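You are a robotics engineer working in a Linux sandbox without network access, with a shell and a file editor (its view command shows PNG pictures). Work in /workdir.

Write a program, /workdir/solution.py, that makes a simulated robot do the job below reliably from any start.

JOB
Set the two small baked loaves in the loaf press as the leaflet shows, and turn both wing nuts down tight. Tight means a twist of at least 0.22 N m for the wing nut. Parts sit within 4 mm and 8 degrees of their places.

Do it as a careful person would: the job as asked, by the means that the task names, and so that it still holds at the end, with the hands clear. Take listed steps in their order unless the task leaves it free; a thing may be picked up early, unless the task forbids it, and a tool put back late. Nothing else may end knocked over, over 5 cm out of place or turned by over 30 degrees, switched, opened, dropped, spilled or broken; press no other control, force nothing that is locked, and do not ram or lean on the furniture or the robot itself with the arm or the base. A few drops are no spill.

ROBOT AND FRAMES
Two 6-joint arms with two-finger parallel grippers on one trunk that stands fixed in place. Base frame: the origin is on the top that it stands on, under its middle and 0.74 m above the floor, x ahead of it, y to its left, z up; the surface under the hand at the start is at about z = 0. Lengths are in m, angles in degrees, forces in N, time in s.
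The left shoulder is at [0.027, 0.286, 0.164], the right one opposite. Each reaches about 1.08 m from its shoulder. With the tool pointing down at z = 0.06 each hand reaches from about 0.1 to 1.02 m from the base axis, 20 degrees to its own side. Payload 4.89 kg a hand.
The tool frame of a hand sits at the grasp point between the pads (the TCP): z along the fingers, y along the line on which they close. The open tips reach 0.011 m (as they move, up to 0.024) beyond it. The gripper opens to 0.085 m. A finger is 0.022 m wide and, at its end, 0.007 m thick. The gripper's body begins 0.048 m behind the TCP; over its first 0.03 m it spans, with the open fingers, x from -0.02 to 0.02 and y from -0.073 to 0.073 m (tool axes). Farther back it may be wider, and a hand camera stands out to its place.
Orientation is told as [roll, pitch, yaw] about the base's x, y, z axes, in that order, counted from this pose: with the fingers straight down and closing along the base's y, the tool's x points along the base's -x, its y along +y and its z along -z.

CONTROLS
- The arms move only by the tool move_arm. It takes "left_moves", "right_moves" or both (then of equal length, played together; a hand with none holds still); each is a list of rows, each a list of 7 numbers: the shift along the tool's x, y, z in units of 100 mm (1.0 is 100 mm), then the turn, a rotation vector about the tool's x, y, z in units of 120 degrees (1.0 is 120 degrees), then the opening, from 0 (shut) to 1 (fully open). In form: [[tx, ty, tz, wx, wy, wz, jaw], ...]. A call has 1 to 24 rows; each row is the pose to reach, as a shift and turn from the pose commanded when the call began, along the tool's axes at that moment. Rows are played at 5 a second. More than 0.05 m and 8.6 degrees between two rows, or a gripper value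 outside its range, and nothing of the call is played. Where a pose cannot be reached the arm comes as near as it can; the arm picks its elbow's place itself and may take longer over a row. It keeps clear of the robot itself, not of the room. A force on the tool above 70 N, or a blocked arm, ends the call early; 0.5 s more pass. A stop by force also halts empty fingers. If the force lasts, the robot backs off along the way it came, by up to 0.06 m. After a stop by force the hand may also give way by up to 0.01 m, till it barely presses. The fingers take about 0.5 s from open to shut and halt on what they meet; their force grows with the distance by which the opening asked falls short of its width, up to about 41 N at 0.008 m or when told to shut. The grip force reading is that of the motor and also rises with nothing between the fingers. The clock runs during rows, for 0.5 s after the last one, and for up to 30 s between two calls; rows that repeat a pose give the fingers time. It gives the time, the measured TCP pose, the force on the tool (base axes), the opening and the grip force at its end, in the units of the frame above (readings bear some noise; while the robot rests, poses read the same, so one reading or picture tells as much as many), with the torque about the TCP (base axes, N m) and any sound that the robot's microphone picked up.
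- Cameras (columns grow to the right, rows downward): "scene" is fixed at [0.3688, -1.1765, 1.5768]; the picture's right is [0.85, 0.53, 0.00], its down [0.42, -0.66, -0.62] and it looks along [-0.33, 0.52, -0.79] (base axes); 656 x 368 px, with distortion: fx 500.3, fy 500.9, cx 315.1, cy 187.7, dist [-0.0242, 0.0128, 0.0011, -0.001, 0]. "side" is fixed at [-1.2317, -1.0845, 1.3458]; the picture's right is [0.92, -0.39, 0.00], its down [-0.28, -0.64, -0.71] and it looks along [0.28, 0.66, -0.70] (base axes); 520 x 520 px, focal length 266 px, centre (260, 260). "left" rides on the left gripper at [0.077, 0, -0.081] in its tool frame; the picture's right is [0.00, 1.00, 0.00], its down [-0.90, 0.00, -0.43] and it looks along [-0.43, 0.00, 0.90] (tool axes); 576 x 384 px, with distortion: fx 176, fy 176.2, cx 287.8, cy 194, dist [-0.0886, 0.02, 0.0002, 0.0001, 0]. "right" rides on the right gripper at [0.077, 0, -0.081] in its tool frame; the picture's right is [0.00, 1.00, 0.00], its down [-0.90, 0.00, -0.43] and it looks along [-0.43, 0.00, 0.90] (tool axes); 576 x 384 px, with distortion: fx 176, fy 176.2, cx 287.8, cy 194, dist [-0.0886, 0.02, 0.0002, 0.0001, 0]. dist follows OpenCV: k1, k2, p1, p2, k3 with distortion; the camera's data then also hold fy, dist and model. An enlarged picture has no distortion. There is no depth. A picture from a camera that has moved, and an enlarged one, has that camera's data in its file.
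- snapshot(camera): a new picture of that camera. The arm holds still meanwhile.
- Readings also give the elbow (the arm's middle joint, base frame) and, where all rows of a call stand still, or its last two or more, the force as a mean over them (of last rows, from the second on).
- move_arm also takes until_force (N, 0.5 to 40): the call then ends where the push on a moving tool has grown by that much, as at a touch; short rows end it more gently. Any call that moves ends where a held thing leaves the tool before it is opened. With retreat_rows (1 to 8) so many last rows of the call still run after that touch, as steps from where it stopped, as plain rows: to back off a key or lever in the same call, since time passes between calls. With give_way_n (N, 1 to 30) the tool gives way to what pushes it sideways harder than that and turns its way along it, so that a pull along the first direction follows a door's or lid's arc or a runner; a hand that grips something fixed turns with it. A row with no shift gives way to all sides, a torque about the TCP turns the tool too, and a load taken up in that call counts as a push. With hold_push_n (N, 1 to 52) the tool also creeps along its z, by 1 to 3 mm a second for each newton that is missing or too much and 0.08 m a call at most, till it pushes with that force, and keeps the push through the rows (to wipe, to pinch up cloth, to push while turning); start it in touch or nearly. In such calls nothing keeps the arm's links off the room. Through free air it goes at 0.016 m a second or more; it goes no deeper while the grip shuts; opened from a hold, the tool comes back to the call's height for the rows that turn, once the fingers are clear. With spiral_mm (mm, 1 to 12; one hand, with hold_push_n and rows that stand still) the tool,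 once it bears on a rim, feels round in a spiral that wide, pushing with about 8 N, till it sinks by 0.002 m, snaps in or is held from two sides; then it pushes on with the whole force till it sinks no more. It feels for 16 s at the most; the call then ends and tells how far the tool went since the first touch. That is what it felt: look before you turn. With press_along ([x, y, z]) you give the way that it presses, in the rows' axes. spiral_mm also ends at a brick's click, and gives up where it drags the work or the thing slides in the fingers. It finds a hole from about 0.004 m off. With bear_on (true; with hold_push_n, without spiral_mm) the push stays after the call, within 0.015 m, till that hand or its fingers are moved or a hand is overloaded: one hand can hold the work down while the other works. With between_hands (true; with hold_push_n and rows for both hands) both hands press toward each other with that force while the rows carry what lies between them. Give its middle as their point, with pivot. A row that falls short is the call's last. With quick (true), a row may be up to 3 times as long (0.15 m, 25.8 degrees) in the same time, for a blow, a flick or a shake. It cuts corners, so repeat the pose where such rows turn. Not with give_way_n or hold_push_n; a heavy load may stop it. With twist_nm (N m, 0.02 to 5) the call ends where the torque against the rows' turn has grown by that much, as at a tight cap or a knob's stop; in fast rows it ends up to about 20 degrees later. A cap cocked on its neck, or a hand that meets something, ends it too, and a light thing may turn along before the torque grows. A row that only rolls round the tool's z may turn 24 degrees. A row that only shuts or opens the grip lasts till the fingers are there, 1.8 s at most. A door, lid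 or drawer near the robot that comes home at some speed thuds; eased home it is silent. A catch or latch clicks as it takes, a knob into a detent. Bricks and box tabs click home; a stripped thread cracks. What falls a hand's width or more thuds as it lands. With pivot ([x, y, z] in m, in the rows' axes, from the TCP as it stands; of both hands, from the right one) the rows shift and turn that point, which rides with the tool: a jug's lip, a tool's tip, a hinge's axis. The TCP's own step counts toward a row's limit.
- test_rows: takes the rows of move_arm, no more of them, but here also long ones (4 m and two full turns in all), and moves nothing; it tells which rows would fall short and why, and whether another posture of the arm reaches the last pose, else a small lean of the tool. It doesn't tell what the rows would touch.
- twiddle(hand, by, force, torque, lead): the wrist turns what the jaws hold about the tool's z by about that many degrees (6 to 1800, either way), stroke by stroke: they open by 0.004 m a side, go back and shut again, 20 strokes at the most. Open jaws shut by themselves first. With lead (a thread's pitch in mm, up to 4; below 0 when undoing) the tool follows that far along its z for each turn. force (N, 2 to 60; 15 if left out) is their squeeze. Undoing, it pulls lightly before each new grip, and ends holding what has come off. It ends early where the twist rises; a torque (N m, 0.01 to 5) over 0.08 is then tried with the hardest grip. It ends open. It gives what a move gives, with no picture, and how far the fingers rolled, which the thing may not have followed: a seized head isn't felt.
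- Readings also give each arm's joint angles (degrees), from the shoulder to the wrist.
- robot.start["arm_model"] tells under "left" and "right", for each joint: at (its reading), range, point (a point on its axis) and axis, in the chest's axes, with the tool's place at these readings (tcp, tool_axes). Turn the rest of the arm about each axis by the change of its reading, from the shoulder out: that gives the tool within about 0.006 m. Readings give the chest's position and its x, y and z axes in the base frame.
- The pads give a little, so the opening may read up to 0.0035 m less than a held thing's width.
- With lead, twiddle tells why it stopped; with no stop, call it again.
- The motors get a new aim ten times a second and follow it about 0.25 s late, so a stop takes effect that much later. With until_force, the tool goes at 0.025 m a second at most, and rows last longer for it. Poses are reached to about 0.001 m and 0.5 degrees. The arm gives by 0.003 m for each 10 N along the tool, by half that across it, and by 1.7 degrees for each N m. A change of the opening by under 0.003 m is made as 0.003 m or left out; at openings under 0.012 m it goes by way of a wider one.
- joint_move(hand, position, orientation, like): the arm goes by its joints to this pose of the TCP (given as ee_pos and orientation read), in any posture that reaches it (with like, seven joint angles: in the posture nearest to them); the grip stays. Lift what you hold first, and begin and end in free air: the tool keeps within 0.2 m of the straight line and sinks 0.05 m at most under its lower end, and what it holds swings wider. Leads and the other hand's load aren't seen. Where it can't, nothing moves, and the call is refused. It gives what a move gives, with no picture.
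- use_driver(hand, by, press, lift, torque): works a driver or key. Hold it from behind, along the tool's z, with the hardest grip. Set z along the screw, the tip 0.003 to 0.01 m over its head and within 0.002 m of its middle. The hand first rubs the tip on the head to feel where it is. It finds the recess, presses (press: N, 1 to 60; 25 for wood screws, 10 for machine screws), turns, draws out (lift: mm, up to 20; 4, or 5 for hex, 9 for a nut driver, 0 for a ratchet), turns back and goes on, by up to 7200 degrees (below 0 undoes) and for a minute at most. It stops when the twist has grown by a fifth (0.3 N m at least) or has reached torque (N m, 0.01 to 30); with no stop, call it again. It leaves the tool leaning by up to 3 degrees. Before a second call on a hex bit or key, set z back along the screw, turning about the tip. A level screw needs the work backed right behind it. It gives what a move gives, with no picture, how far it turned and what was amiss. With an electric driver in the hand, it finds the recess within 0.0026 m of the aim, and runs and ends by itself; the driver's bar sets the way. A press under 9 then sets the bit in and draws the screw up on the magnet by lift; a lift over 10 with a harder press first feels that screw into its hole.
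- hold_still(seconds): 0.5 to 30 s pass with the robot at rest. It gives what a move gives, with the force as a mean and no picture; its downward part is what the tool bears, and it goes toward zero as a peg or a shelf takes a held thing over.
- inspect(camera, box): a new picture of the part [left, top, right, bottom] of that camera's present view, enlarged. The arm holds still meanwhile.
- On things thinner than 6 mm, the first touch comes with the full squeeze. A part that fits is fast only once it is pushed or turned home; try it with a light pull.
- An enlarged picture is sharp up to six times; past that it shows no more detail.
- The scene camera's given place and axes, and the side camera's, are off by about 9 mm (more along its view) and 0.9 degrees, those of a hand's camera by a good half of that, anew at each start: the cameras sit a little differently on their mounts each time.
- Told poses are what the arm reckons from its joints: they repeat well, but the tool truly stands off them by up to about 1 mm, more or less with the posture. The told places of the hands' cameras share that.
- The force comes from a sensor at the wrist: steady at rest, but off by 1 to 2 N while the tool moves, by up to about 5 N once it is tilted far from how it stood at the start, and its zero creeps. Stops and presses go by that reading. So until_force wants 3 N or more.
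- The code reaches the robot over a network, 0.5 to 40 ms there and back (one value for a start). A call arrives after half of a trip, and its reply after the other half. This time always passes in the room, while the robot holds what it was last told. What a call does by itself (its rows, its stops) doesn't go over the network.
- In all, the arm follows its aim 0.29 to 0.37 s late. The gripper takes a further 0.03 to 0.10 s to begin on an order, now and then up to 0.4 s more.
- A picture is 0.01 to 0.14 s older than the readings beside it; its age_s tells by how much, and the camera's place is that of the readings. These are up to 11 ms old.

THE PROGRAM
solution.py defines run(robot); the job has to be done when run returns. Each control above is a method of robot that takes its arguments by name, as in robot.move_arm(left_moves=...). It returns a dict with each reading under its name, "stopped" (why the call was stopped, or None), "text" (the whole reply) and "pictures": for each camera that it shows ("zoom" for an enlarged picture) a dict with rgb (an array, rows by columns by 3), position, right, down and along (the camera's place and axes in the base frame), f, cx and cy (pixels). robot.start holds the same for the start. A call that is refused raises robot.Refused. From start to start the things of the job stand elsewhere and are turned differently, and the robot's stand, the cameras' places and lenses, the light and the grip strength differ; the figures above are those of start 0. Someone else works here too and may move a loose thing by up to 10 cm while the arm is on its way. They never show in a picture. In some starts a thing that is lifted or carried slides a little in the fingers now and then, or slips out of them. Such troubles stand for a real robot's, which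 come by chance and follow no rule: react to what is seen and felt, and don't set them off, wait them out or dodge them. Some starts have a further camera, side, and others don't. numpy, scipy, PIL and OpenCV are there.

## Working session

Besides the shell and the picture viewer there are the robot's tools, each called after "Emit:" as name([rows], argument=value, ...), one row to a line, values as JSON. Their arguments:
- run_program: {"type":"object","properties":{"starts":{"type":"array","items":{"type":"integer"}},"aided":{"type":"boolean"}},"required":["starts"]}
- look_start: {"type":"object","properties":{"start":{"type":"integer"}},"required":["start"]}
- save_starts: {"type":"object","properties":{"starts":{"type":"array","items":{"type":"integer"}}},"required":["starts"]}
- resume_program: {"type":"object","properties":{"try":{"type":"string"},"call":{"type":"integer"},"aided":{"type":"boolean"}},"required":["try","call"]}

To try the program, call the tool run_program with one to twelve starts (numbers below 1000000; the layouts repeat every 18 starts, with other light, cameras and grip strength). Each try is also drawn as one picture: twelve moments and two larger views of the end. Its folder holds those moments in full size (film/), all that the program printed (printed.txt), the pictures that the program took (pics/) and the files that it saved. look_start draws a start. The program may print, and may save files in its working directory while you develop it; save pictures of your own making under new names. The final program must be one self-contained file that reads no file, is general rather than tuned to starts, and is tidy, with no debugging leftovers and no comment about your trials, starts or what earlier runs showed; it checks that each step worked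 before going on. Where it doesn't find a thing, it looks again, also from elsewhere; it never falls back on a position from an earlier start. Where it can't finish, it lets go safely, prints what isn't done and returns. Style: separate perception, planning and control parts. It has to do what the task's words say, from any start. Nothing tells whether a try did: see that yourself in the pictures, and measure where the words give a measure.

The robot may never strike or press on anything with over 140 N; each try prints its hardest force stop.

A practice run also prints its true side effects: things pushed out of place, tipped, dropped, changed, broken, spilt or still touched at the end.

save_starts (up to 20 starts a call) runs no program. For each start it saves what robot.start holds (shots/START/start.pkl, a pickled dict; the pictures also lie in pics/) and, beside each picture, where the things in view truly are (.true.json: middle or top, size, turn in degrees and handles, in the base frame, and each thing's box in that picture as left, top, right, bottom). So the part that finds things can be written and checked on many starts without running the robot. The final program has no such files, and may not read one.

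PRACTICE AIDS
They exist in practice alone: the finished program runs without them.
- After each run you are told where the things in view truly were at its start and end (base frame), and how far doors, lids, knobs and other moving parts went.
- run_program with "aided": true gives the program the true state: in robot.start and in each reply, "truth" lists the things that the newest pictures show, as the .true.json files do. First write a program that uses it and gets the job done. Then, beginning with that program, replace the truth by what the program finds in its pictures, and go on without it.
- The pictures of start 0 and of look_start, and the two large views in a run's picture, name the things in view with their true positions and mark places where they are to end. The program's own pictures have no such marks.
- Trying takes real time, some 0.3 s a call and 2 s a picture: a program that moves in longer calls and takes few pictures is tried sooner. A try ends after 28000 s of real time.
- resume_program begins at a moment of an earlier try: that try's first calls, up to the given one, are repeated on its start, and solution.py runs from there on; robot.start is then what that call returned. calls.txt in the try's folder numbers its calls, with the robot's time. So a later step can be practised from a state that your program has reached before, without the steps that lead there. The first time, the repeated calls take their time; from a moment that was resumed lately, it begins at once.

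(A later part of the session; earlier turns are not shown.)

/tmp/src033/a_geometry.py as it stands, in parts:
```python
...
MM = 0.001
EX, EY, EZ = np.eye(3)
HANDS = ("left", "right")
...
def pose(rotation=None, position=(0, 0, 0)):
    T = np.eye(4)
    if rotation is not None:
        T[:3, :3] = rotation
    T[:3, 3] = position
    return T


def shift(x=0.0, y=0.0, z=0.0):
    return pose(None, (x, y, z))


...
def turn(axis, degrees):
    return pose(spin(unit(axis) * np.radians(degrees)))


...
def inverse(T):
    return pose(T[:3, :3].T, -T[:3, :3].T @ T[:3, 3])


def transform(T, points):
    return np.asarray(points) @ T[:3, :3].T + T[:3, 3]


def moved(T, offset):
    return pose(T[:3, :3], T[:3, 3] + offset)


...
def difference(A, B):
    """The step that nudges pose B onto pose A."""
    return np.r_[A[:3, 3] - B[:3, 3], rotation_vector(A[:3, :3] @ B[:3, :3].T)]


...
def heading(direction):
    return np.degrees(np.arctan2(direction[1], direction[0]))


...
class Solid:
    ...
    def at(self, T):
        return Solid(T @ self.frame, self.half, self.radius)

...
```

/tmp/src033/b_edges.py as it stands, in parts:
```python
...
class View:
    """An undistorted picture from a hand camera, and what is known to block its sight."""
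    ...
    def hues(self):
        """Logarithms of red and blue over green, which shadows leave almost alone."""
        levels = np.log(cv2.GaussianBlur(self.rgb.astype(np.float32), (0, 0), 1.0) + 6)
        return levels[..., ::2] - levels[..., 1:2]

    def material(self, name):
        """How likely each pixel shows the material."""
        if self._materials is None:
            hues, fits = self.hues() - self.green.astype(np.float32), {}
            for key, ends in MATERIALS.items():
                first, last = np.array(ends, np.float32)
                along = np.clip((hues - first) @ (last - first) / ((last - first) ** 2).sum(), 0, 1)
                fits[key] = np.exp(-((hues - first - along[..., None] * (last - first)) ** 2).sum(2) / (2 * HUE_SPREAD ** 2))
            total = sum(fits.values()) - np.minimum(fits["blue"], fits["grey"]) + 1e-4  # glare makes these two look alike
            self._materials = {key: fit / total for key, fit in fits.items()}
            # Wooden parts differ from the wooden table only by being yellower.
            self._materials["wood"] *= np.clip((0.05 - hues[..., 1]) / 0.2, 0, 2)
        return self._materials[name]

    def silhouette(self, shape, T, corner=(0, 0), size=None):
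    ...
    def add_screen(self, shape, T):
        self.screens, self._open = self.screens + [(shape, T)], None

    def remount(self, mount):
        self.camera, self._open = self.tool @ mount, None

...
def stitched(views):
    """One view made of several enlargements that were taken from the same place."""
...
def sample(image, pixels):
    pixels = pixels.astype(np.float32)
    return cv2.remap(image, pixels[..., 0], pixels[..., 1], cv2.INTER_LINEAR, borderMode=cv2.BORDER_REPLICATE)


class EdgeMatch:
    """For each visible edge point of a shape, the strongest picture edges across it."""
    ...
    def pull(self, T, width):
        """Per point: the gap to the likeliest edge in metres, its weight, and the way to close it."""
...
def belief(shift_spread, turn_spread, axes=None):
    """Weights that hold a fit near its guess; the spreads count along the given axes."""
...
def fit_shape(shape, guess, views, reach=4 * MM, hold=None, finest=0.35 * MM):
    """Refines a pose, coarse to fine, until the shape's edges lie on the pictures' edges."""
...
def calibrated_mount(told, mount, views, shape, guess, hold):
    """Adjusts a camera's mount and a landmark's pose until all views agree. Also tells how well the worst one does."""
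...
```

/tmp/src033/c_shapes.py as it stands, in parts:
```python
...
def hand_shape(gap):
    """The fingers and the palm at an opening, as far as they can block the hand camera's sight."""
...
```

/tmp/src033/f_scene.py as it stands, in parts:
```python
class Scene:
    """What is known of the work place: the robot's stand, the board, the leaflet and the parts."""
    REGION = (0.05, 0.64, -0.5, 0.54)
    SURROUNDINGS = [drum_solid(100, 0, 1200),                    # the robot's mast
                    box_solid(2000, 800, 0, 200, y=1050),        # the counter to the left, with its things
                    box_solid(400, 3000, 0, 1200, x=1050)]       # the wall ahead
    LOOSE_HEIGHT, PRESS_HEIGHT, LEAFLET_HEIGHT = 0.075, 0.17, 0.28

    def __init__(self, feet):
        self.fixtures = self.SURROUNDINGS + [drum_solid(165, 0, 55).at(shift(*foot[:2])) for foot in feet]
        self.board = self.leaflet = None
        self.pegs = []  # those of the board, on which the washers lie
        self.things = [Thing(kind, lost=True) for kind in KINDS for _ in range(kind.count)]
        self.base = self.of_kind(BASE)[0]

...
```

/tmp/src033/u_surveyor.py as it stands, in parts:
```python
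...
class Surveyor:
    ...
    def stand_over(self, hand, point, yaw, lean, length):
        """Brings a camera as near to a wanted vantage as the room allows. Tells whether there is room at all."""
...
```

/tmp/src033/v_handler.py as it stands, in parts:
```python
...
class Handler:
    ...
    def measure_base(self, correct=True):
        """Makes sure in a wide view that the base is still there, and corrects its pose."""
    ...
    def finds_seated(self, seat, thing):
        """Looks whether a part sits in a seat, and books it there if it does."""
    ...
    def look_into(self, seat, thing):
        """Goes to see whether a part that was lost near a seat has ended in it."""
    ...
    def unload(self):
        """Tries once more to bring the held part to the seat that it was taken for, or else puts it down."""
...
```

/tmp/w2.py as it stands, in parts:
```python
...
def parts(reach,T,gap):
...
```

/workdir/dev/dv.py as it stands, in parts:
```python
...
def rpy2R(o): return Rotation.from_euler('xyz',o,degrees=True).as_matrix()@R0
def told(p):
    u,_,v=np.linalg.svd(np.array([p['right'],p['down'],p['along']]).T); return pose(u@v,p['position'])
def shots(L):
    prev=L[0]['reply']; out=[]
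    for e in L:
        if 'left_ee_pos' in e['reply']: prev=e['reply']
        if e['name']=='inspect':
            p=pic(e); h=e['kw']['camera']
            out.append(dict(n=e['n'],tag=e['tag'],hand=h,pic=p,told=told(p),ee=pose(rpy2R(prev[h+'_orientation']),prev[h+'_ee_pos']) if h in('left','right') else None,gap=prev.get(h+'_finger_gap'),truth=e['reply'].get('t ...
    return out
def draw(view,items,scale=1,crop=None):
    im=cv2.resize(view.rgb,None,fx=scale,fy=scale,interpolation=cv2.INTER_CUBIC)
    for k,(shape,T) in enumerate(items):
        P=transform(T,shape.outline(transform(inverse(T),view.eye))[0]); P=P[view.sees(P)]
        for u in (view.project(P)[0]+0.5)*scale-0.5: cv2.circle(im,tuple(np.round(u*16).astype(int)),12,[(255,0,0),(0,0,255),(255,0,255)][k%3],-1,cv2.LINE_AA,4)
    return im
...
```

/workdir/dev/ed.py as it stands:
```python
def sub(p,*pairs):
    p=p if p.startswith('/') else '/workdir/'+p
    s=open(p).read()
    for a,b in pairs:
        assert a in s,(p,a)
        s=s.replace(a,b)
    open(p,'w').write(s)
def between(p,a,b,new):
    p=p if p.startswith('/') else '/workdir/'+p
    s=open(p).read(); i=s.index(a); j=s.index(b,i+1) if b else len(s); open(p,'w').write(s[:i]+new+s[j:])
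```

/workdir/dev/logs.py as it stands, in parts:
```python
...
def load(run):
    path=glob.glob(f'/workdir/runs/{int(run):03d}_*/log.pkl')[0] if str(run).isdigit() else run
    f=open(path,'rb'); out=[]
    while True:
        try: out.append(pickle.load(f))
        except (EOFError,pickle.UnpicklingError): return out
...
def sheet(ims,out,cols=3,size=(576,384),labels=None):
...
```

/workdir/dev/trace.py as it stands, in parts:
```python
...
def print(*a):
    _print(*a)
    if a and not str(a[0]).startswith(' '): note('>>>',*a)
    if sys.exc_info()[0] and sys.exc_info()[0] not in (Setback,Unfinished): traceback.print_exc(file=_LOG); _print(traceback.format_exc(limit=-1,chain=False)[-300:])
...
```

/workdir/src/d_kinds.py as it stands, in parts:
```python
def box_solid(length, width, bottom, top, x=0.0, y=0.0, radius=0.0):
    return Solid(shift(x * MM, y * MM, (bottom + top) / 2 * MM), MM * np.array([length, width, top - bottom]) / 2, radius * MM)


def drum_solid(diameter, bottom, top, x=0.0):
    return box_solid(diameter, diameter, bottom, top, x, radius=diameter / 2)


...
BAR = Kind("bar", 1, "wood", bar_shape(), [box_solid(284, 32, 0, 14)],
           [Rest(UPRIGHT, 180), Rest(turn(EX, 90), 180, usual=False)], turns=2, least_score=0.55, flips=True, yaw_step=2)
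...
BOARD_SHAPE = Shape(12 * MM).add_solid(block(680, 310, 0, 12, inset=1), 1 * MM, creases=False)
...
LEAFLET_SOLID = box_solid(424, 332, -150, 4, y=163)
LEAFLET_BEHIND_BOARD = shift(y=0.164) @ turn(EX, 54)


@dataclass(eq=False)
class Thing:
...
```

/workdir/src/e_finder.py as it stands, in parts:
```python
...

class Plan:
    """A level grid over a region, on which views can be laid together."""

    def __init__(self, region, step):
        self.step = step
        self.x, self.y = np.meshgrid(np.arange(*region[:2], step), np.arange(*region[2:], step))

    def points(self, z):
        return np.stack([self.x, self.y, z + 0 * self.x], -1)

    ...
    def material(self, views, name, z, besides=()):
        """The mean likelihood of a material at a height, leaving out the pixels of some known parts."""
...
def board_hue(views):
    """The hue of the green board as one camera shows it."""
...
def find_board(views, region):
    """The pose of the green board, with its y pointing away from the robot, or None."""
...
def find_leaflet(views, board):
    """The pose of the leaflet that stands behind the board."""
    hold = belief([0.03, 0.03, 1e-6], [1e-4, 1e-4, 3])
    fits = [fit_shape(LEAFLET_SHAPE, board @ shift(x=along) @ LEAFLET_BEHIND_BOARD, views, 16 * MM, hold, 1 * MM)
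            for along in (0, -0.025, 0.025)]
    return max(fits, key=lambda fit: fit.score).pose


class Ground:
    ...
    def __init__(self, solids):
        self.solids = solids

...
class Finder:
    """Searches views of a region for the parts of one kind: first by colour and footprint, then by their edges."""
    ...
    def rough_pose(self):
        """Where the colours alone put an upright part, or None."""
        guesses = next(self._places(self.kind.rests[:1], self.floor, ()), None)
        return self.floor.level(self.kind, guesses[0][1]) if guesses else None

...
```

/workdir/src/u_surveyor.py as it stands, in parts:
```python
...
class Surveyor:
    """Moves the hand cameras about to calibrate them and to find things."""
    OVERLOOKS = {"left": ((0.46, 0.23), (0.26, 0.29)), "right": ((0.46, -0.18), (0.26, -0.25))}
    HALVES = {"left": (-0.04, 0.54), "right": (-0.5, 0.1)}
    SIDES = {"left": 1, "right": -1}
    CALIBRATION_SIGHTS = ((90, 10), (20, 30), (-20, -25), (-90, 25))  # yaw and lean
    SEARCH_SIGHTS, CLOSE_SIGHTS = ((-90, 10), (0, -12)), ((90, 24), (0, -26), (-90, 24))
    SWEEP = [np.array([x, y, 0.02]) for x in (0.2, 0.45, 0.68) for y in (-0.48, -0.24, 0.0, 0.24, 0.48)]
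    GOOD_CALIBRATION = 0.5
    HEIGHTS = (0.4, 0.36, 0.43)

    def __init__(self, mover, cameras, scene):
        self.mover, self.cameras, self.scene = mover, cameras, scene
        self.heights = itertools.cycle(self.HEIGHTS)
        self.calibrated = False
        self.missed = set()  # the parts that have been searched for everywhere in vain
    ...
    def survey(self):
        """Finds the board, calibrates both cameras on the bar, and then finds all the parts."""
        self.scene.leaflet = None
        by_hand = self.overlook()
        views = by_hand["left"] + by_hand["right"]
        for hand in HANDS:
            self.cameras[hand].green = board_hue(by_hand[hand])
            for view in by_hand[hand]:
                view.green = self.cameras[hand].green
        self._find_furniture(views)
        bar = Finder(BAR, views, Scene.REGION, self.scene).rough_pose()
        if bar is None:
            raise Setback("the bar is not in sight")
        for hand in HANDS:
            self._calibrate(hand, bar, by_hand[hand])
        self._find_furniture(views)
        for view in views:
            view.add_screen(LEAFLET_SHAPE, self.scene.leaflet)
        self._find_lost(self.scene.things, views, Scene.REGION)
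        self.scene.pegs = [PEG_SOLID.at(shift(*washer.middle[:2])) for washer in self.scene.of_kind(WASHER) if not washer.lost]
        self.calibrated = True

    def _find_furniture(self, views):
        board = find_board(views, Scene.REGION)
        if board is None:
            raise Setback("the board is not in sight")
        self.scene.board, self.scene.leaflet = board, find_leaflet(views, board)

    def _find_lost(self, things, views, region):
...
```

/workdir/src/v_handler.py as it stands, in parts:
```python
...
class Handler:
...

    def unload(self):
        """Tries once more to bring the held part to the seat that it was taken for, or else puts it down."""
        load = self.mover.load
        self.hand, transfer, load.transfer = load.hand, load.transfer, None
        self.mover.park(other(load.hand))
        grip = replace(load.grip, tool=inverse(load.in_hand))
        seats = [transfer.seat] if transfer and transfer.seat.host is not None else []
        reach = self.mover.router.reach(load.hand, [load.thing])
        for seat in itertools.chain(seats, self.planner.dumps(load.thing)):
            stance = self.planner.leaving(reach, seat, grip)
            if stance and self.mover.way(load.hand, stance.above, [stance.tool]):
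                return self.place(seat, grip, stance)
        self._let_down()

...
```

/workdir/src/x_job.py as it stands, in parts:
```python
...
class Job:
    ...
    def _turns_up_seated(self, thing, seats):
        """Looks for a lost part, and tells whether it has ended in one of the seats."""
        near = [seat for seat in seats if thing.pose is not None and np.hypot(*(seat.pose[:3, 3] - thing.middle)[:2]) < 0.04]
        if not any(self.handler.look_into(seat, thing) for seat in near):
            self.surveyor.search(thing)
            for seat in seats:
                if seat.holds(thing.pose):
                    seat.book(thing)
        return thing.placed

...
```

```bash
cd /workdir && python3 - <<'E'
import sys; sys.path.insert(0,'/workdir/dev')
exec(open('/workdir/dev/logs.py').read())
import numpy as np
for run in ('033_start128','032_start116'):
    L=load(f'/workdir/runs/{run}/log.pkl'); last=None
    for n,e in enumerate(L[:140]):
        b=[tuple(np.round(np.array(t['centre'])*1e3)) for t in e['reply'].get('truth',[]) if 'bar' in t['name']]
        if b and b!=last: print(run,n,e.get('name'),e['reply'].get('t'),[tuple(map(float,x)) for x in b]); last=b
E
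sed -n 165,313p src/b_edges.py
```

```text
033_start128 0 start 0.0 [(347.0, 95.0, 19.0)]
032_start116 0 start 0.0 [(397.0, -55.0, 19.0)]
            self._open = self.filled & (sum(self.silhouette(shape, T) for shape, T in self.screens) == 0)
        return self._open

    def add_screen(self, shape, T):
        self.screens, self._open = self.screens + [(shape, T)], None

    def remount(self, mount):
        self.camera, self._open = self.tool @ mount, None

    def image_normals(self, points, tangents):
        pixels, depth = self.project(points)
        along = unit(self.project(points + tangents * 1e-4)[0] - pixels)
        return pixels, depth, np.stack([-along[..., 1], along[..., 0]], -1)


def stitched(views):
    """One view made of several enlargements that were taken from the same place."""
    f = np.mean([view.f for view in views])
    low = np.min([-view.centre * f / view.f for view in views], 0)
    high = np.max([(view.size - view.centre) * f / view.f for view in views], 0)
    size = tuple((high - low).astype(int).tolist())
    total, weight = np.zeros(size[::-1] + (3,), np.float32), np.zeros(size[::-1], np.float32)
    for view in views:
        warp = np.c_[np.eye(2) * f / view.f, -low - view.centre * f / view.f]
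        inner = np.pad(np.ones(view.size[::-1] - 4, np.float32), 2)
        share = cv2.warpAffine(cv2.distanceTransform(inner.astype(np.uint8), cv2.DIST_C, 3), warp, size)
        total += share[..., None] * cv2.warpAffine(view.rgb, warp, size, flags=cv2.INTER_CUBIC, borderMode=cv2.BORDER_REPLICATE)
        weight += share
    rgb = (total / np.maximum(weight, 1e-6)[..., None]).astype(np.uint8)
    tool = views[0].tool
    return View(rgb, f, -low, tool, inverse(tool) @ views[0].camera, ndimage.binary_erosion(weight > 0, iterations=3))


def sample(image, pixels):
    pixels = pixels.astype(np.float32)
    return cv2.remap(image, pixels[..., 0], pixels[..., 1], cv2.INTER_LINEAR, borderMode=cv2.BORDER_REPLICATE)


class EdgeMatch:
    """For each visible edge point of a shape, the strongest picture edges across it."""
    KEPT = 4
    HALF_STRENGTH = 0.06

    def __init__(self, view, shape, T, reach):
        local, tangents = shape.outline(transform(inverse(T), view.eye))
        points = transform(T, local)
        seen = view.sees(points)
        self.view, self.local, self.possible = view, local[seen], len(local)
        self.count = len(self.local)
        if self.count == 0:
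            return
        self.pixels, depth, self.normals = view.image_normals(points[seen], tangents[seen] @ T[:3, :3].T)
        self.scale = depth / view.f
        span = max(reach / np.median(self.scale), 4.0)
        step = max(0.75, span / 16)
        offsets = np.arange(-round(span / step) - 2, round(span / step) + 3) * step
        image = view.blurred(step)
        line = self.pixels[:, None] + offsets[:, None] * self.normals[:, None]
        along = (self.normals[:, ::-1] * [1, -1])[:, None] * max(1.5, 1.5 * step)
        profile = sum(sample(image, line + k * along) for k in (-1, 0, 1)) / 3
        slope = (profile[:, 2:] - profile[:, :-2]) / profile.mean(1, keepdims=True)
        grey = slope.mean(2, keepdims=True)
        strength = np.sqrt(grey[..., 0] ** 2 + 3 * ((slope - grey) ** 2).sum(2))
        before, peak, after = strength[:, :-2], strength[:, 1:-1], strength[:, 2:]
        height = peak - 0.7 * np.percentile(strength, 35, axis=1)[:, None]
        height = np.where((peak > before) & (peak >= after), np.maximum(height, 0), 0)
        place = offsets[2:-2] + step * 0.5 * (before - after) / np.minimum(before - 2 * peak + after, -1e-9)
        best = np.argsort(-height, 1)[:, :self.KEPT]
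        height = np.take_along_axis(height, best, 1)
        self.places = np.where(height > 0, np.take_along_axis(place, best, 1), 0)
        self.weights = height ** 2 / (height ** 2 + self.HALF_STRENGTH ** 2) * np.sqrt(height / (height[:, :1] + 1e-9))

    def pull(self, T, width):
        """Per point: the gap to the likeliest edge in metres, its weight, and the way to close it."""
        points = transform(T, self.local)
        pixels, _ = self.view.project(points)
        gaps = (self.places - ((pixels - self.pixels) * self.normals).sum(1)[:, None]) * self.scale[:, None]
        width = np.maximum(width, 0.8 * self.scale)[:, None]
        likely = self.weights * np.exp(-0.5 * (gaps / width) ** 2)
        total = likely.sum(1) + 1e-12
        lean = ((pixels - self.view.centre) * self.normals).sum(1) / self.view.f
        way = np.c_[self.normals, -lean] @ self.view.camera[:3, :3].T
        return points, (likely * gaps).sum(1) / total, total / (total + 0.15), way, likely.max(1)


@dataclass
class Fit:
    pose: np.ndarray
    score: float  # share of the visible edge points that lie on a picture edge
    seen: float   # share of the edge points that are in sight


EDGE_NOISE = 0.5 * MM


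def belief(shift_spread, turn_spread, axes=None):
    """Weights that hold a fit near its guess; the spreads count along the given axes."""
    axes = np.eye(3) if axes is None else axes[:3, :3]
    weights = np.zeros((6, 6))
    weights[:3, :3] = axes @ np.diag(np.ones(3) / np.square(shift_spread)) @ axes.T
    weights[3:, 3:] = axes @ np.diag(np.ones(3) / np.radians(turn_spread) ** 2) @ axes.T
    return weights


def fit_shape(shape, guess, views, reach=4 * MM, hold=None, finest=0.35 * MM):
    """Refines a pose, coarse to fine, until the shape's edges lie on the pictures' edges."""
    hold = belief(0.02, 20) if hold is None else hold
    T, width = guess, reach / 2
    for last in itertools.count():
        matches = [EdgeMatch(view, shape, T, 2.5 * width + 0.5 * MM) for view in views]
        possible = sum(m.possible for m in matches)
        matches = [m for m in matches if m.count]
        if sum(m.count for m in matches) < 8:
            return Fit(T, 0.0, 0.0)
        for _ in range(4):
            normal, right = hold.copy(), hold @ difference(guess, T)
            for match in matches:
                points, gaps, weights, way, _ = match.pull(T, width)
                rows = np.c_[way, np.cross(points - T[:3, 3], way)]
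                weighted = rows.T * weights / max(EDGE_NOISE, 0.5 * width) ** 2
                normal += weighted @ rows
                right += weighted @ gaps
            T = nudged(T, np.linalg.solve(normal, right))
        if width <= finest:
            support = np.concatenate([m.pull(T, 1.5 * finest)[4] for m in matches])
            return Fit(T, float(support.mean()), len(support) / possible)
        width = max(finest, width * 0.55)


def calibrated_mount(told, mount, views, shape, guess, hold):
    """Adjusts a camera's mount and a landmark's pose until all views agree. Also tells how well the worst one does."""
    T = guess
    for width in MM * np.array([8, 6, 5, 3, 2, 1.2, 0.8, 0.5, 0.4, 0.4]):
        normal, support = block_diag(belief(8 * MM, 0.8), hold), []
        right = normal @ np.r_[difference(told, mount), difference(guess, T)]
        for view in views:
            view.remount(mount)
            match = EdgeMatch(view, shape, T, 2.5 * width + 0.5 * MM)
            if match.count:
                points, gaps, weights, way, found = match.pull(T, width)
                tool_axes = view.tool[:3, :3]
                rows = np.c_[-way @ tool_axes, -np.cross(points - view.eye, way) @ tool_axes, way, np.cross(points - T[:3, 3], way)]
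                weighted = rows.T * weights / max(EDGE_NOISE, 0.5 * width) ** 2
                normal += weighted @ rows
                right += weighted @ gaps
                support.append(found.mean())
        step = np.linalg.solve(normal, right)
        mount, T = nudged(mount, step[:6]), nudged(T, step[6:])
    return mount, min(support, default=0.0)
```

```bash
cd /workdir && cat dev/logs.py dev/rec.py | head -80; cat dev/dv.py | head -20
```

```text
import pickle,cv2,numpy as np,glob
def load(run):
    path=glob.glob(f'/workdir/runs/{int(run):03d}_*/log.pkl')[0] if str(run).isdigit() else run
    f=open(path,'rb'); out=[]
    while True:
        try: out.append(pickle.load(f))
        except (EOFError,pickle.UnpicklingError): return out
def pic(e,cam='zoom'):
    p=dict(e['reply']['pictures'][cam]); p['rgb']=cv2.imdecode(np.frombuffer(p['png'],np.uint8),1); return p
def sheet(ims,out,cols=3,size=(576,384),labels=None):
    from PIL import Image
    w,h=size; M=np.zeros((h*((len(ims)+cols-1)//cols),w*cols,3),np.uint8)
    for k,i in enumerate(ims):
        s=min(w/i.shape[1],h/i.shape[0]); i=cv2.resize(i,(int(i.shape[1]*s),int(i.shape[0]*s)),interpolation=cv2.INTER_AREA if s<1 else cv2.INTER_CUBIC)
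        if labels: cv2.putText(i,str(labels[k]),(3,13),0,0.45,(255,255,0),1,cv2.LINE_AA)
        M[(k//cols)*h:(k//cols)*h+i.shape[0],(k%cols)*w:(k%cols)*w+i.shape[1]]=i
    Image.fromarray(M).save(out)
class Recorder:
    """dev only: logs every call and reply to log.pkl (pictures as PNG bytes)"""
    def __init__(s,robot):
        s._r=robot; s.start=robot.start; s.Refused=robot.Refused; s.f=open('log.pkl','wb'); s.tag=None; s.n=0; s.truth=[]; s.last={}; s.truths=[]
        s._put('start',{},robot.start)
    def _put(s,name,kw,r):
        import pickle,cv2
        q={k:v for k,v in r.items() if k!='pictures'}
        if r.get('pictures'): s.truth=r.get('truth') or []; s.truths.append(s.truth)
        s.text=r.get('text','')
        if 't' in r: s.last=q
        q['pictures']={c:{**{k:v for k,v in p.items() if k!='rgb'},'png':cv2.imencode('.png',p['rgb'])[1].tobytes()} for c,p in r.get('pictures',{}).items()}
        pickle.dump(dict(name=name,kw=kw,reply=q,tag=s.tag,n=s.n),s.f); s.f.flush(); s.n+=1
    def __getattr__(s,name):
        def call(**kw):
            r=getattr(s._r,name)(**kw); s._put(name,kw,r); return r
        return call
import sys; sys.path.insert(0,'/workdir/dev')
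import glob
for _f in sorted(glob.glob('/workdir/src/[a-z]_*.py')): exec(compile(open(_f).read(),_f,'exec'))
from logs import *
np.set_printoptions(precision=4,suppress=True,linewidth=200)
R0=np.diag([-1.,1,-1])
def rpy2R(o): return Rotation.from_euler('xyz',o,degrees=True).as_matrix()@R0
def told(p):
    u,_,v=np.linalg.svd(np.array([p['right'],p['down'],p['along']]).T); return pose(u@v,p['position'])
def shots(L):
    prev=L[0]['reply']; out=[]
    for e in L:
        if 'left_ee_pos' in e['reply']: prev=e['reply']
        if e['name']=='inspect':
            p=pic(e); h=e['kw']['camera']
            out.append(dict(n=e['n'],tag=e['tag'],hand=h,pic=p,told=told(p),ee=pose(rpy2R(prev[h+'_orientation']),prev[h+'_ee_pos']) if h in('left','right') else None,gap=prev.get(h+'_finger_gap'),truth=e['reply'].get('truth'),box=e['kw']['box']))
    return out
def draw(view,items,scale=1,crop=None):
    im=cv2.resize(view.rgb,None,fx=scale,fy=scale,interpolation=cv2.INTER_CUBIC)
    for k,(shape,T) in enumerate(items):
```

```bash
cd /workdir && cat > dev/cal.py <<'E'
"""cal.py RUN...: replays the calibration of the first survey"""
exec(open('/workdir/dev/dv.py').read())
def first_survey(run):
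    f=open(f'/workdir/runs/{run}/log.pkl','rb'); L=[]
    for _ in range(110): L.append(pickle.load(f))
    S=shots(L); st=L[0]['reply']; told_m={}
    for h in HANDS:
        ee=pose(rpy2R(st[h+'_orientation']),st[h+'_ee_pos']); told_m[h]=inverse(ee)@told(st['pictures'][h])
    def mk(s):
        m=told_m[s['hand']]; tool=pose(s['told'][:3,:3]@m[:3,:3].T,s['ee'][:3,3]); p=s['pic']
        return View(p['rgb'],p['f'],(p['cx']-.5,p['cy']-.5),tool,m)
    def fin(v,s): v.add_screen(hand_shape(round(s['gap'],3)),v.tool); return v
    over={h:[] for h in HANDS}
    for k in range(4): over[S[4*k]['hand']].append(fin(stitched([mk(s) for s in S[4*k:4*k+4]]),S[4*k]))
    cal={h:[] for h in HANDS}
    for s in S[16:24]:
        if s['hand']=='left' and (cal['right'] or len(cal['left'])==4): break
        cal[s['hand']].append(fin(mk(s),s))
    for h in HANDS:
        g=board_hue(over[h])
        for v in over[h]+cal[h]: v.green=g
    return told_m,over,cal,[t for t in st['truth'] if 'bar' in t['name']]
if __name__=='__main__':
  for run in sys.argv[1:]:
    told_m,over,cal,tb=first_survey(run); views=over['left']+over['right']
    sc=Scene([np.array([0.06,0.42,0]),np.array([0.06,-0.42,0])]); sc.board=find_board(views,Scene.REGION); sc.leaflet=find_leaflet(views,sc.board)
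    bar=Finder(BAR,views,Scene.REGION,sc).rough_pose(); print(run,'bar',(transform(bar,BAR.middle)*1e3).round(),round(heading(bar[:3,0]),1),[(t['centre'],t['yaw']) for t in tb])
    hold=belief([0.01,0.01,0.1*MM],[0.05,0.05,3]); ims=[]
    for h in HANDS:
        if not cal[h]: continue
        res=[]
        for offset in [0*EX]+[7*MM*sign*axis for axis in (EX,EY,EZ) for sign in (-1,1)]:
            m,s=calibrated_mount(told_m[h],moved(told_m[h],offset),cal[h]+over[h],BAR.shape,bar,hold); res.append((s,m))
            print('  ',h,round(s,2),(difference(told_m[h],m)*[1e3,1e3,1e3,57.3,57.3,57.3]).round(1))
        m=max(res,key=lambda r:r[0])[1]
        for v in cal[h]+over[h]: v.remount(m)
        T=fit_shape(BAR.shape,bar,cal[h]+over[h],12*MM,hold).pose
        print('   support',[round(float(e.pull(T,.4*MM)[4].mean()),2) if e.count else None for e in (EdgeMatch(v,BAR.shape,T,1.5*MM) for v in cal[h]+over[h])],[EdgeMatch(v,BAR.shape,T,1.5*MM).count for v in cal[h]+over[h]])
        ims+=[draw(v,[(BAR.shape,T)]) for v in cal[h]+over[h]]
    sheet(ims,'/tmp/s.png',cols=3,size=(576,384))
E
sed -n 19,40p dev/dv.py; python3 dev/cal.py 032_start116 033_start128
```

```text
    im=cv2.resize(view.rgb,None,fx=scale,fy=scale,interpolation=cv2.INTER_CUBIC)
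    for k,(shape,T) in enumerate(items):
        P=transform(T,shape.outline(transform(inverse(T),view.eye))[0]); P=P[view.sees(P)]
        for u in (view.project(P)[0]+0.5)*scale-0.5: cv2.circle(im,tuple(np.round(u*16).astype(int)),12,[(255,0,0),(0,0,255),(255,0,255)][k%3],-1,cv2.LINE_AA,4)
    return im
def ortho(view,T,ext,res=0.1e-3,grid=5):
    """rectify onto plane z=0 of frame T; ext in mm (x0,x1,y0,y1); y up"""
    xs=np.arange(ext[0]*1e-3,ext[1]*1e-3,res); ys=np.arange(ext[3]*1e-3,ext[2]*1e-3,-res)
    X,Y=np.meshgrid(xs,ys); im=sample(view.rgb,view.project(transform(T,np.stack([X,Y,0*X],-1)))[0])
    if grid:
        for x in range(int(np.ceil(ext[0]/grid))*grid,int(ext[1])+1,grid):
            for y in range(int(np.ceil(ext[2]/grid))*grid,int(ext[3])+1,grid):
                u,v=int(round((x-ext[0])*1e-3/res)),int(round((ext[3]-y)*1e-3/res)); cv2.drawMarker(im,(u,v),(255,0,0),0,5)
                if y==int(np.ceil(ext[2]/grid))*grid: cv2.putText(im,str(x),(u-8,im.shape[0]-4),0,0.35,(255,255,0),1,cv2.LINE_AA)
                if x==int(np.ceil(ext[0]/grid))*grid: cv2.putText(im,str(y),(1,v+4),0,0.35,(255,255,0),1,cv2.LINE_AA)
    return im
_t=np.radians(25.5)
MOUNT0=pose(np.array([[0,1,0],[-np.cos(_t),0,-np.sin(_t)],[-np.sin(_t),0,np.cos(_t)]]).T,[0.077,0,-0.081])
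def camof(s,c,mode='ee'):
    C=s['told']
    if mode=='ee': C=pose(C[:3,:3]@MOUNT0[:3,:3].T,s['ee'][:3,3])@MOUNT0
    return C@nudged(np.eye(4),c)
032_start116 bar [ 617. -284.    7.] 0.0 [([0.397, -0.055, 0.019], -90.0)]
   left 0.05 [ 7.3  1.5  8.7  0.5 -1.  -1.2]
   left 0.03 [10.3  4.7 21.8  1.  -0.2 -1.2]
   left 0.05 [ -4.7 -11.   11.8  -2.    0.1  -1.1]
   left 0.05 [-22.5  13.9  14.4   1.9   3.6  -1.5]
   left 0.05 [  9.6 -24.   17.9  -3.1  -1.3   1.8]
   left 0.04 [ 2.4 -1.7 21.5 -0.1 -0.1 -1.6]
   left 0.06 [-0.7  3.   0.7  0.8  0.4 -0.8]
   support [0.05, 0.05, 0.19, 0.07, None, None] [221, 221, 174, 221, 0, 0]
033_start128 bar [ 236. -479.    7.] 0.0 [([0.347, 0.095, 0.019], -90.0)]
   left 0.11 [  1.3 -25.8  -1.2  -3.6   0.8  -1.3]
   left 0.12 [13.5 -5.6 -1.7 -0.  -1.  -2.5]
   left 0.08 [-29.7  11.1  -9.4   1.8   4.5   0.4]
   left 0.06 [ 1.9 -7.2  0.6 -1.8  0.1 -0.2]
   left 0.04 [-12.5  -4.2  -5.1   0.2   2.7  -1.6]
   left 0.08 [  4.9 -20.1   3.2  -2.7  -0.   -1. ]
   left 0.09 [-18.1  -1.1  -7.4   0.3   3.8  -0.5]
   support [0.26, 0.27, 0.24, 0.13, None, None] [221, 221, 221, 221, 0, 0]
```

```bash
cd /workdir && cat dev/ed.py; grep -n "material(" src/*.py; grep -n "look_into\|missed\|\.fixtures\|SURROUNDINGS\|Scene(" src/*.py dev/*.py; cat src/w_screwing.py
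```

```text
def sub(p,*pairs):
    p=p if p.startswith('/') else '/workdir/'+p
    s=open(p).read()
    for a,b in pairs:
        assert a in s,(p,a)
        s=s.replace(a,b)
    open(p,'w').write(s)
def between(p,a,b,new):
    p=p if p.startswith('/') else '/workdir/'+p
    s=open(p).read(); i=s.index(a); j=s.index(b,i+1) if b else len(s); open(p,'w').write(s[:i]+new+s[j:])
src/b_edges.py:138:    def material(self, name):
src/e_finder.py:26:    def material(self, views, name, z, besides=()):
src/e_finder.py:33:            total += shown * sample(view.material(name), pixels)
src/e_finder.py:75:    green = ndimage.binary_opening(plan.material(views, "green", height) > 0.6, iterations=3)
src/e_finder.py:147:            likely = view.material(kind.material)[window]
src/e_finder.py:162:    return float(sample(view.material(kind.material), view.project(probes)[0][None]).mean()) if len(probes) else 0.0
src/e_finder.py:247:            likely = plan.material(self.views, kind.material, relief + rest.raised + kind.colour_level * height, besides)
src/f_scene.py:6:    SURROUNDINGS = [drum_solid(100, 0, 1200),                    # the robot's mast
src/f_scene.py:12:        self.fixtures = self.SURROUNDINGS + [drum_solid(165, 0, 55).at(shift(*foot[:2])) for foot in feet]
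src/f_scene.py:30:        return self.fixtures + ([] if self.leaflet is None else [LEAFLET_SOLID.at(self.leaflet)])
src/u_surveyor.py:24:        self.missed = set()  # the parts that have been searched for everywhere in vain
src/u_surveyor.py:157:        failure = Unfinished if thing in self.missed else Setback
src/u_surveyor.py:158:        self.missed.add(thing)
src/v_handler.py:224:    def look_into(self, seat, thing):
src/x_job.py:19:        self.scene = Scene([arm.points[0] for arm in kinematics.values()])
src/x_job.py:154:        if not any(self.handler.look_into(seat, thing) for seat in near):
dev/cal.py:26:    sc=Scene([np.array([0.06,0.42,0]),np.array([0.06,-0.42,0])]); sc.board=find_board(views,Scene.REGION); sc.leaflet=find_leaflet(views,sc.board)
dev/fe.py:21:    sc=Scene([np.array([0.06,0.42,0]),np.array([0.06,-0.42,0])]); sc.board,sc.leaflet=r['board'],r['leaflet']
dev/fl.py:24:    S=Scene([]); S.board,S.leaflet=q['board'],q['leaflet']; S.things=[Thing(KN[k],T) for k,T,_ in q['things']]


class Screwing:
    """Turns a wing nut down its stud in half turns, and then tight."""
    PITCH = 1.25 * MM
    DROP = 7 * MM                 # from the first thread down to the washer
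    OPENING = 54 * MM
    SEATED, TIGHT = 0.12, 0.5    # N m; the second is well over what the job asks, and does not yet drag the base
    MOST_STROKES, FORK_SWEEP = 16, 87

    def __init__(self, handler, seat):
        self.handler, self.mover, self.arms = handler, handler.mover, handler.arms
        self.seat = seat
        self.seated = self.tight = False

    @property
    def nut(self):
        return self.seat.thing

    @property
    def axis(self):
        """The frame of the nut when it is down."""
        return self.seat.pose @ shift(z=-self.DROP)

    @property
    def height(self):
        return (inverse(self.axis) @ self.nut.pose)[2, 3]

    @property
    def yaw(self):
        return heading((inverse(self.axis) @ self.nut.pose)[:3, 0])

    def _tool(self, grip, yaw):
        return self.axis @ shift(z=max(self.height, 0.0)) @ turn(EZ, yaw) @ grip.tool

    def _wings_near(self, yaw):
        return yaw + (self.yaw - yaw + 90) % 180 - 90

    def _look(self):
        """Corrects the places of the base and of the nut on its stud."""
        view = self.handler.surveyor.look(self.handler.hand, around(NUT, self.nut.pose, 25 * MM))
        self.handler.measure_host(self.seat, view)
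        hold = belief([0.7 * MM, 0.7 * MM, 2 * MM], [1, 1, 15])
        guesses = [self.axis @ shift(z=self.height + rise) @ turn(EZ, self.yaw + yaw) for rise in (0, 3 * MM) for yaw in range(0, 180, 20)]
        fit = max((self.handler.scene.fitted(self.nut, [view], guess, 3 * MM, hold) for guess in guesses), key=lambda fit: fit.score)
        if fit.score < NUT.least_score:
            if self.height > self.DROP - 2 * MM:  # not yet on the thread, it may have come off
                self.nut.lost, self.nut.placed, self.seat.thing = True, False, None
            raise Setback("a wing nut is not seen on its stud")
        self.nut.pose = fit.pose

    def _stand_at_wings(self, grip, opening, yaws, sweep):
        """Brings open fingers down round the nut. Returns the yaws of the tool and of the end of its free turn."""
        frame = self.axis @ shift(z=max(self.height, 0.0))
        for hand, first in self.handler.planner.turnings(frame, grip, opening, yaws, sweep)[:12]:
            self.mover.park(other(hand))
            self.handler.hand, self.arms.opening[hand] = hand, opening
            yaw = self._wings_near(first - 89)
            above = moved(self._tool(grip, yaw), 0.035 * EZ)
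            if self.mover.way(hand, above, [self._tool(grip, a) for a in [yaw, *np.linspace(first, first - sweep, 4)]]):
                break
        else:
            raise Setback("no hand has room to turn a wing nut")
        self.mover.travel(hand, above)
        self.handler.measure_base()
        self._look()
        if abs(self._wings_near(yaw) - yaw) > 15:
            raise Setback("a wing nut stands otherwise than was planned for")
        yaw = self._wings_near(yaw)
        self.arms.go(hand, moved(self._tool(grip, yaw), 0.025 * EZ))
        if self.mover.feel(hand, self._tool(grip, yaw), 6, 5 * MM):
            raise Setback("the fingers met something on the way to a wing nut")
        return yaw, first - sweep

    def _turn(self, grip, first, last, step, **options):
        yaws = np.linspace(first, last, int(np.ceil(abs(last - first) / step)) + 2)[1:]
        return self.arms.play(self.handler.hand, [self._tool(grip, yaw) for yaw in yaws], **options)

    def _leave(self):
        self.mover.slide(self.handler.hand, 0.035 * EZ)
        self.arms.settle(self.handler.hand)
        self._look()

    def run_down(self):
        """Turns the nut by its wing tips until it meets the washer. The first strokes press it onto the thread."""
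        yaw, last = self._stand_at_wings(SCREWING_GRIP, self.OPENING, range(0, 360, 15), 180)
        hand, pressed = self.handler.hand, 2 * (self.height > self.DROP - 2.5 * MM)
        for stroke in range(self.MOST_STROKES):
            self.arms.set_jaws(hand, 0.0)
            if abs(self.arms.gap(hand) - SCREWING_GRIP.width) > 4 * MM:
                raise Setback("a wing nut is not between the fingers")
            options = {"hold_push_n": 5} if stroke < pressed else {"twist_nm": self.SEATED}
            stopped = self._turn(SCREWING_GRIP, yaw, last, 8, **options)
            lower = max(self.height - self.PITCH * (yaw - last) / 360, 0.0)
            wings = heading((inverse(self.axis) @ self.arms.pose(hand) @ inverse(SCREWING_GRIP.tool))[:3, 0])
            self.nut.pose = self.axis @ shift(z=lower) @ turn(EZ, wings)
            self.arms.set_jaws(hand, self.OPENING)
            if stopped:
                break
            yaw = last + 180
            self._turn(SCREWING_GRIP, wings, yaw, 8)
        self._leave()
        self.seated = bool(stopped) and self.height < 2 * MM
        if not self.seated:
            raise Setback("a wing nut does not come down on its washer")

    def tighten(self):
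        """Turns the nut on in small steps, with its wings between the fingers as in a fork, until it is tight."""
        yaw, last = self._stand_at_wings(FORK_GRIP, FORK_GRIP.width, (self.yaw, self.yaw + 180), self.FORK_SWEEP)
        hand = self.handler.hand
        self.arms.rest()
        zero, twist = self.arms.torque(hand)[2], 0.0
        for step in itertools.chain([24], itertools.repeat(2)):
            if twist >= self.TIGHT or yaw - step < last or self._turn(FORK_GRIP, yaw, yaw - step, 6):
                break
            yaw, twist = yaw - step, self.arms.torque(hand)[2] - zero
        self._turn(FORK_GRIP, yaw, yaw + 18, 6)
        self._leave()
        self.tight = twist >= self.TIGHT and self.height < 2 * MM
        if not self.tight:
            self.seated = twist > self.SEATED
            raise Setback("a wing nut is not yet tight")
```

```bash
cd /workdir && cat > /tmp/e.py <<'E'
exec(open('/workdir/dev/ed.py').read())
sub('src/b_edges.py',
('''            # Wooden parts differ from the wooden table only by being yellower.
            self._materials["wood"] *= np.clip((0.05 - hues[..., 1]) / 0.2, 0, 2)
        return self._materials[name]
''','''            self._materials["yellow wood"] = self._materials["wood"] * np.clip((0.05 - hues[..., 1]) / 0.2, 0, 2)
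        return self._materials[name]

    def distinct_material(self, name):
        """The same for telling things from the table, from which wooden parts differ only by being yellower."""
        return self.material("yellow wood" if name == "wood" else name)
'''))
sub('src/e_finder.py',
('sample(view.material(name), pixels)','sample(view.distinct_material(name), pixels)'),
('likely = view.material(kind.material)[window]','likely = view.distinct_material(kind.material)[window]'))
sub('src/d_kinds.py',
('''LEAFLET_BEHIND_BOARD = shift(y=0.164) @ turn(EX, 54)
''','''LEAFLET_BEHIND_BOARD = shift(y=0.164) @ turn(EX, 54)
WALL_SOLID = box_solid(3000, 400, 0, 1200, y=200)  # with the window sill that stands out from it
WALL_BEHIND_BOARD = shift(y=0.36)
'''))
sub('src/f_scene.py',
('''the board, the leaflet and the parts."""''','''the wall, the board, the leaflet and the parts."""'''),
('''    SURROUNDINGS = [drum_solid(100, 0, 1200),                    # the robot's mast
                    box_solid(2000, 800, 0, 200, y=1050),        # the counter to the left, with its things
                    box_solid(400, 3000, 0, 1200, x=1050)]       # the wall ahead
''','''    SURROUNDINGS = [drum_solid(100, 0, 1200),              # the robot's mast
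                    box_solid(2000, 800, 0, 200, y=1050)]  # the counter to the left, with its things
'''),
('''    def __init__(self, feet):
''','''    def __init__(self, feet, hands):
'''),
('''        self.board = self.leaflet = None
''','''        # Until the board has been seen, the wall may stand right behind the hands.
        self.wall = shift(x=max(0.63, *(place[0] + 0.08 for place in hands))) @ turn(EZ, -90)
        self.board = self.leaflet = None
'''),
('return self.fixtures + ([] if','return self.fixtures + [WALL_SOLID.at(self.wall)] + ([] if'))
sub('src/u_surveyor.py',
('for x in (0.2, 0.45, 0.68)','for x in (0.18, 0.39, 0.6)'),
('''        bar = Finder(BAR, views, Scene.REGION, self.scene).rough_pose()
''','''        bar = Finder(BAR, views, bounds(transform(self.scene.board, BOARD_SHAPE.corners)), self.scene).rough_pose()
'''),
('''        self.scene.board, self.scene.leaflet = board, find_leaflet(views, board)
''','''        self.scene.board, self.scene.wall, self.scene.leaflet = board, board @ WALL_BEHIND_BOARD, find_leaflet(views, board)
'''))
sub('src/e_finder.py',
('''class Plan:
''','''def bounds(points):
    """The least region that holds some points."""
    return points[:, 0].min(), points[:, 0].max(), points[:, 1].min(), points[:, 1].max()


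class Plan:
'''))
between('src/v_handler.py','    def look_into(self, seat, thing):','    def unload(self):','''    def look_into(self, seat, thing):
        """Goes to see, from one side and then from another, whether a lost part has ended in a seat."""
        place, yaw = seat.pose[:3, 3] + seat.entry * EZ, heading(seat.pose[:3, 1] * np.sign(seat.pose[0, 1]))
        self.hand = HANDS[bool(place[1] < 0)]
        for swerve, lean in ((0, 10), (np.copysign(60, -place[1]), 25)):
            if not thing.placed and self.surveyor.stand_over(self.hand, place, yaw + swerve, lean, 0.17):
                self.measure_base()
                self.finds_seated(seat, thing)
        return thing.placed

''')
sub('src/x_job.py',
('Scene([arm.points[0] for arm in kinematics.values()])','Scene([arm.points[0] for arm in kinematics.values()], [self.arms.pose(hand)[:3, 3] for hand in HANDS])'),
('''        near = [seat for seat in seats if thing.pose is not None and np.hypot(*(seat.pose[:3, 3] - thing.middle)[:2]) < 0.04]
''','''        reach = np.inf if thing in self.surveyor.missed else 0.04
        near = [seat for seat in seats if thing.pose is not None and np.hypot(*(seat.pose[:3, 3] - thing.middle)[:2]) < reach]
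'''))
sub('dev/cal.py',("np.array([0.06,-0.42,0])])","np.array([0.06,-0.42,0])],[EX*.6])"),("Finder(BAR,views,Scene.REGION,sc)","Finder(BAR,views,bounds(transform(sc.board,BOARD_SHAPE.corners)),sc)"))
sub('dev/fe.py',("np.array([0.06,-0.42,0])]); sc.board,sc.leaflet=r['board'],r['leaflet']","np.array([0.06,-0.42,0])],[EX*.6]); sc.board,sc.leaflet=r['board'],r['leaflet']; sc.wall=sc.board@WALL_BEHIND_BOARD"))
E
python3 /tmp/e.py; cat > /tmp/rb.py <<'E'
import sys; runs=sys.argv[1:]; sys.argv=['x']; __name__='m'
exec(open('/workdir/dev/cal.py').read())
for run in runs:
    run=run.split('/')[-1]
    try: told_m,over,cal,tb=first_survey(run)
    except Exception as e: print(run,'skip'); continue
    views=over['left']+over['right']
    sc=Scene([np.array([0.06,0.42,0]),np.array([0.06,-0.42,0])],[EX*.6]); sc.board=find_board(views,Scene.REGION); sc.leaflet=find_leaflet(views,sc.board)
    bar=Finder(BAR,views,bounds(transform(sc.board,BOARD_SHAPE.corners)),sc).rough_pose()
    print(run,((transform(bar,BAR.middle)-tb[0]['centre'])*1e3).round() if tb and bar is not None else bar is None,round(heading(bar[:3,0])%180,1),'board',(sc.board[:2,3]*1e3).round(),round(heading(sc.board[:3,0]),1),flush=True)
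E
python3 /tmp/rb.py runs/03[23]_* runs/030*; cat dev/mock.py | head -70
```

```text
"""mock.py STARTS: runs the job's logic and planning on a kinematic stand-in (no pictures)"""
exec(open('/workdir/dev/sv.py').read())
import pickle,sys,traceback,os
SC=pickle.load(open('/workdir/dev/scenes.pkl','rb')); KN={k.name:k for k in KINDS}
class Mock:
    Refused=KeyboardInterrupt
    def __init__(s,n):
        s.start=pickle.load(open(f'/workdir/shots/{n%18}/start.pkl','rb')); s.r={k:v for k,v in s.start.items() if k!='pictures'}; s.r['stopped']=None; s.r['text']=''; s.rows=0; s.calls=0
        s.T={h:pose(rpy2R(s.r[h+'_orientation']),s.r[h+'_ee_pos']) for h in HANDS}; s.width=0; s.tw=0
    def test_rows(s,**k):
        assert all(len(v)<=24 for v in k.values()); return {'text':'every row is in reach'}
    def move_arm(s,**k):
        s.calls+=1; s.r['stopped']=None
        for h in HANDS:
            R=k.get(h+'_moves')
            if R:
                assert 1<=len(R)<=24; R=np.array(R); s.rows+=len(R); prev=np.eye(4)
                for r in R:
                    T=pose(spin(np.radians(r[3:6]*120)),r[:3]*.1); d=(inverse(prev)@T); roll=angle(d[:3,2],EZ)<.3 and distance(T,prev)<.003
                    assert distance(T,prev)<=0.05 and turn_between(T,prev)<=(24 if roll else 8.6),(distance(T,prev),turn_between(T,prev)); prev=T
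                s.T[h]=s.T[h]@T; s.r[h+'_ee_pos']=s.T[h][:3,3].tolist(); s.r[h+'_orientation']=Rotation.from_matrix(s.T[h][:3,:3]@R0).as_euler('xyz',degrees=True).tolist()
                s.r[h+'_finger_gap']=max(R[-1,6]*.085,s.width if R[-1,6]==0 else 0); s.r[h+'_grip_force']=int(os.environ.get('N',35))
                if 'twist_nm' in k:
                    s.tw+=1
                    if s.tw%12==0: s.r['stopped']='the torque grew'
                s.r[h+'_ft_torque']=[0,0,s.r[h+'_ft_torque'][2]+.05]
        return dict(s.r)
    def hold_still(s,seconds): s.calls+=1; return dict(s.r)
def mock_job(n,scene=None):
    m=Mock(n); job=Job(m); S=scene or SC[n]
    class V:
        def __init__(s,h): s.tool=job.arms.pose(h)
        def add_screen(s,*a): pass
    job.surveyor.look=lambda h,*a,**k:V(h)
    job.scene.fitted=lambda thing,views,guess,reach,hold:Fit(guess,0.7,1)
    def survey():
        job.surveyor.overlook(); job.scene.board,job.scene.leaflet=S['board'],S['leaf']
        bar=[T for k,T in S['things'] if k=='bar'][0]
        for h in HANDS:
            job.mover.park(other(h))
            for yaw,lean in job.surveyor.CALIBRATION_SIGHTS: job.surveyor.stand_over(h,bar[:3,3],job.surveyor.SIDES[h]*yaw,lean,.26)
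        for k,T in S['things']: job.scene.record([t for t in job.scene.of_kind(KN[k]) if t.lost][0],T)
        job.surveyor.calibrated=True; job.scene.pegs=[PEG_SOLID.at(shift(*w.middle[:2])) for w in job.scene.of_kind(WASHER)]
    job.surveyor.survey=survey; job.surveyor.refresh=lambda:None; job.surveyor.search=lambda t:setattr(t,'lost',False); job.ROUNDS=6; globals()['top_likeness']=lambda *a:1
    pick=job.handler.pick; job.line=''
    def p(t):
        m.width=t.grip.width
        if isinstance(t,Drag): job.line+=f' DRAG:{t.hand[0]}({t.cost:.1f},{angle(t.pick.tool[:3,2],-EZ):.0f}){t.trail[0][:2,3].round(3)}{heading(t.trail[0][:3,0]):.0f}->{t.trail[-1][:2,3].round(3)}{heading(t.trail[-1][:3,0]):.0f}'; return pick(t)
        job.line+=f' {t.thing.kind.name[:3]}:{t.hand[0]}'+(f'({t.cost:.1f},{angle(t.pick.tool[:3,2],-EZ):.0f}/{angle(t.place.tool[:3,2],-EZ):.0f})' if t.cost>1.2 else '')+('*' if t.seat.host is None else '')
        if t.thing.kind is BASE: job.line+=f'[{difference(t.seat.pose@t.place.variant,t.thing.pose)[:2].round(3)} {min(turn_between(t.seat.pose@v,t.thing.pose) for v in t.seat.variants):.0f}]'
        pick(t)
    job.handler.pick=p; job.steps=job._steps()
    return m,job
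if 'mock' in sys.argv[0]:
  for n in map(int,sys.argv[1:]):
    m,job=mock_job(n); t0=time.time(); job.steps=job.steps[:int(os.environ.get('STEPS',99))]
    try:
        job.work()
        job.clear_hands()
    except Unfinished as e: print('   UNFINISHED',job.undone()[0].name,e)
    except Exception: traceback.print_exc(limit=-3)
    print(n,job.line,'| rows',m.rows,'calls',m.calls,'cpu',round(time.time()-t0),flush=True)Traceback (most recent call last):
  File "/tmp/rb.py", line 2, in <module>
    exec(open('/workdir/dev/cal.py').read())
    ~~~~^^^^^^^^^^^^^^^^^^^^^^^^^^^^^^^^^^^^
  File "<string>", line 2, in <module>
  File "<string>", line 3, in <module>
  File "/workdir/src/p_planner.py", line 70, in <module>
    @dataclass
     ^^^^^^^^^
    return wrap(cls)
    return _process_class(cls, init, repr, eq, order, unsafe_hash,
                          frozen, match_args, kw_only, slots,
                          weakref_slot)
    and _is_type(type, cls, dataclasses, dataclasses.KW_ONLY,
        ~~~~~~~~^^^^^^^^^^^^^^^^^^^^^^^^^^^^^^^^^^^^^^^^^^^^^
                 _is_kw_only))):
                 ^^^^^^^^^^^^
    ns = sys.modules.get(cls.__module__).__dict__
         ^^^^^^^^^^^^^^^^^^^^^^^^^^^^^^^^^^^^^^^^
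AttributeError: 'NoneType' object has no attribute '__dict__'. Did you mean: '__dir__'?
```

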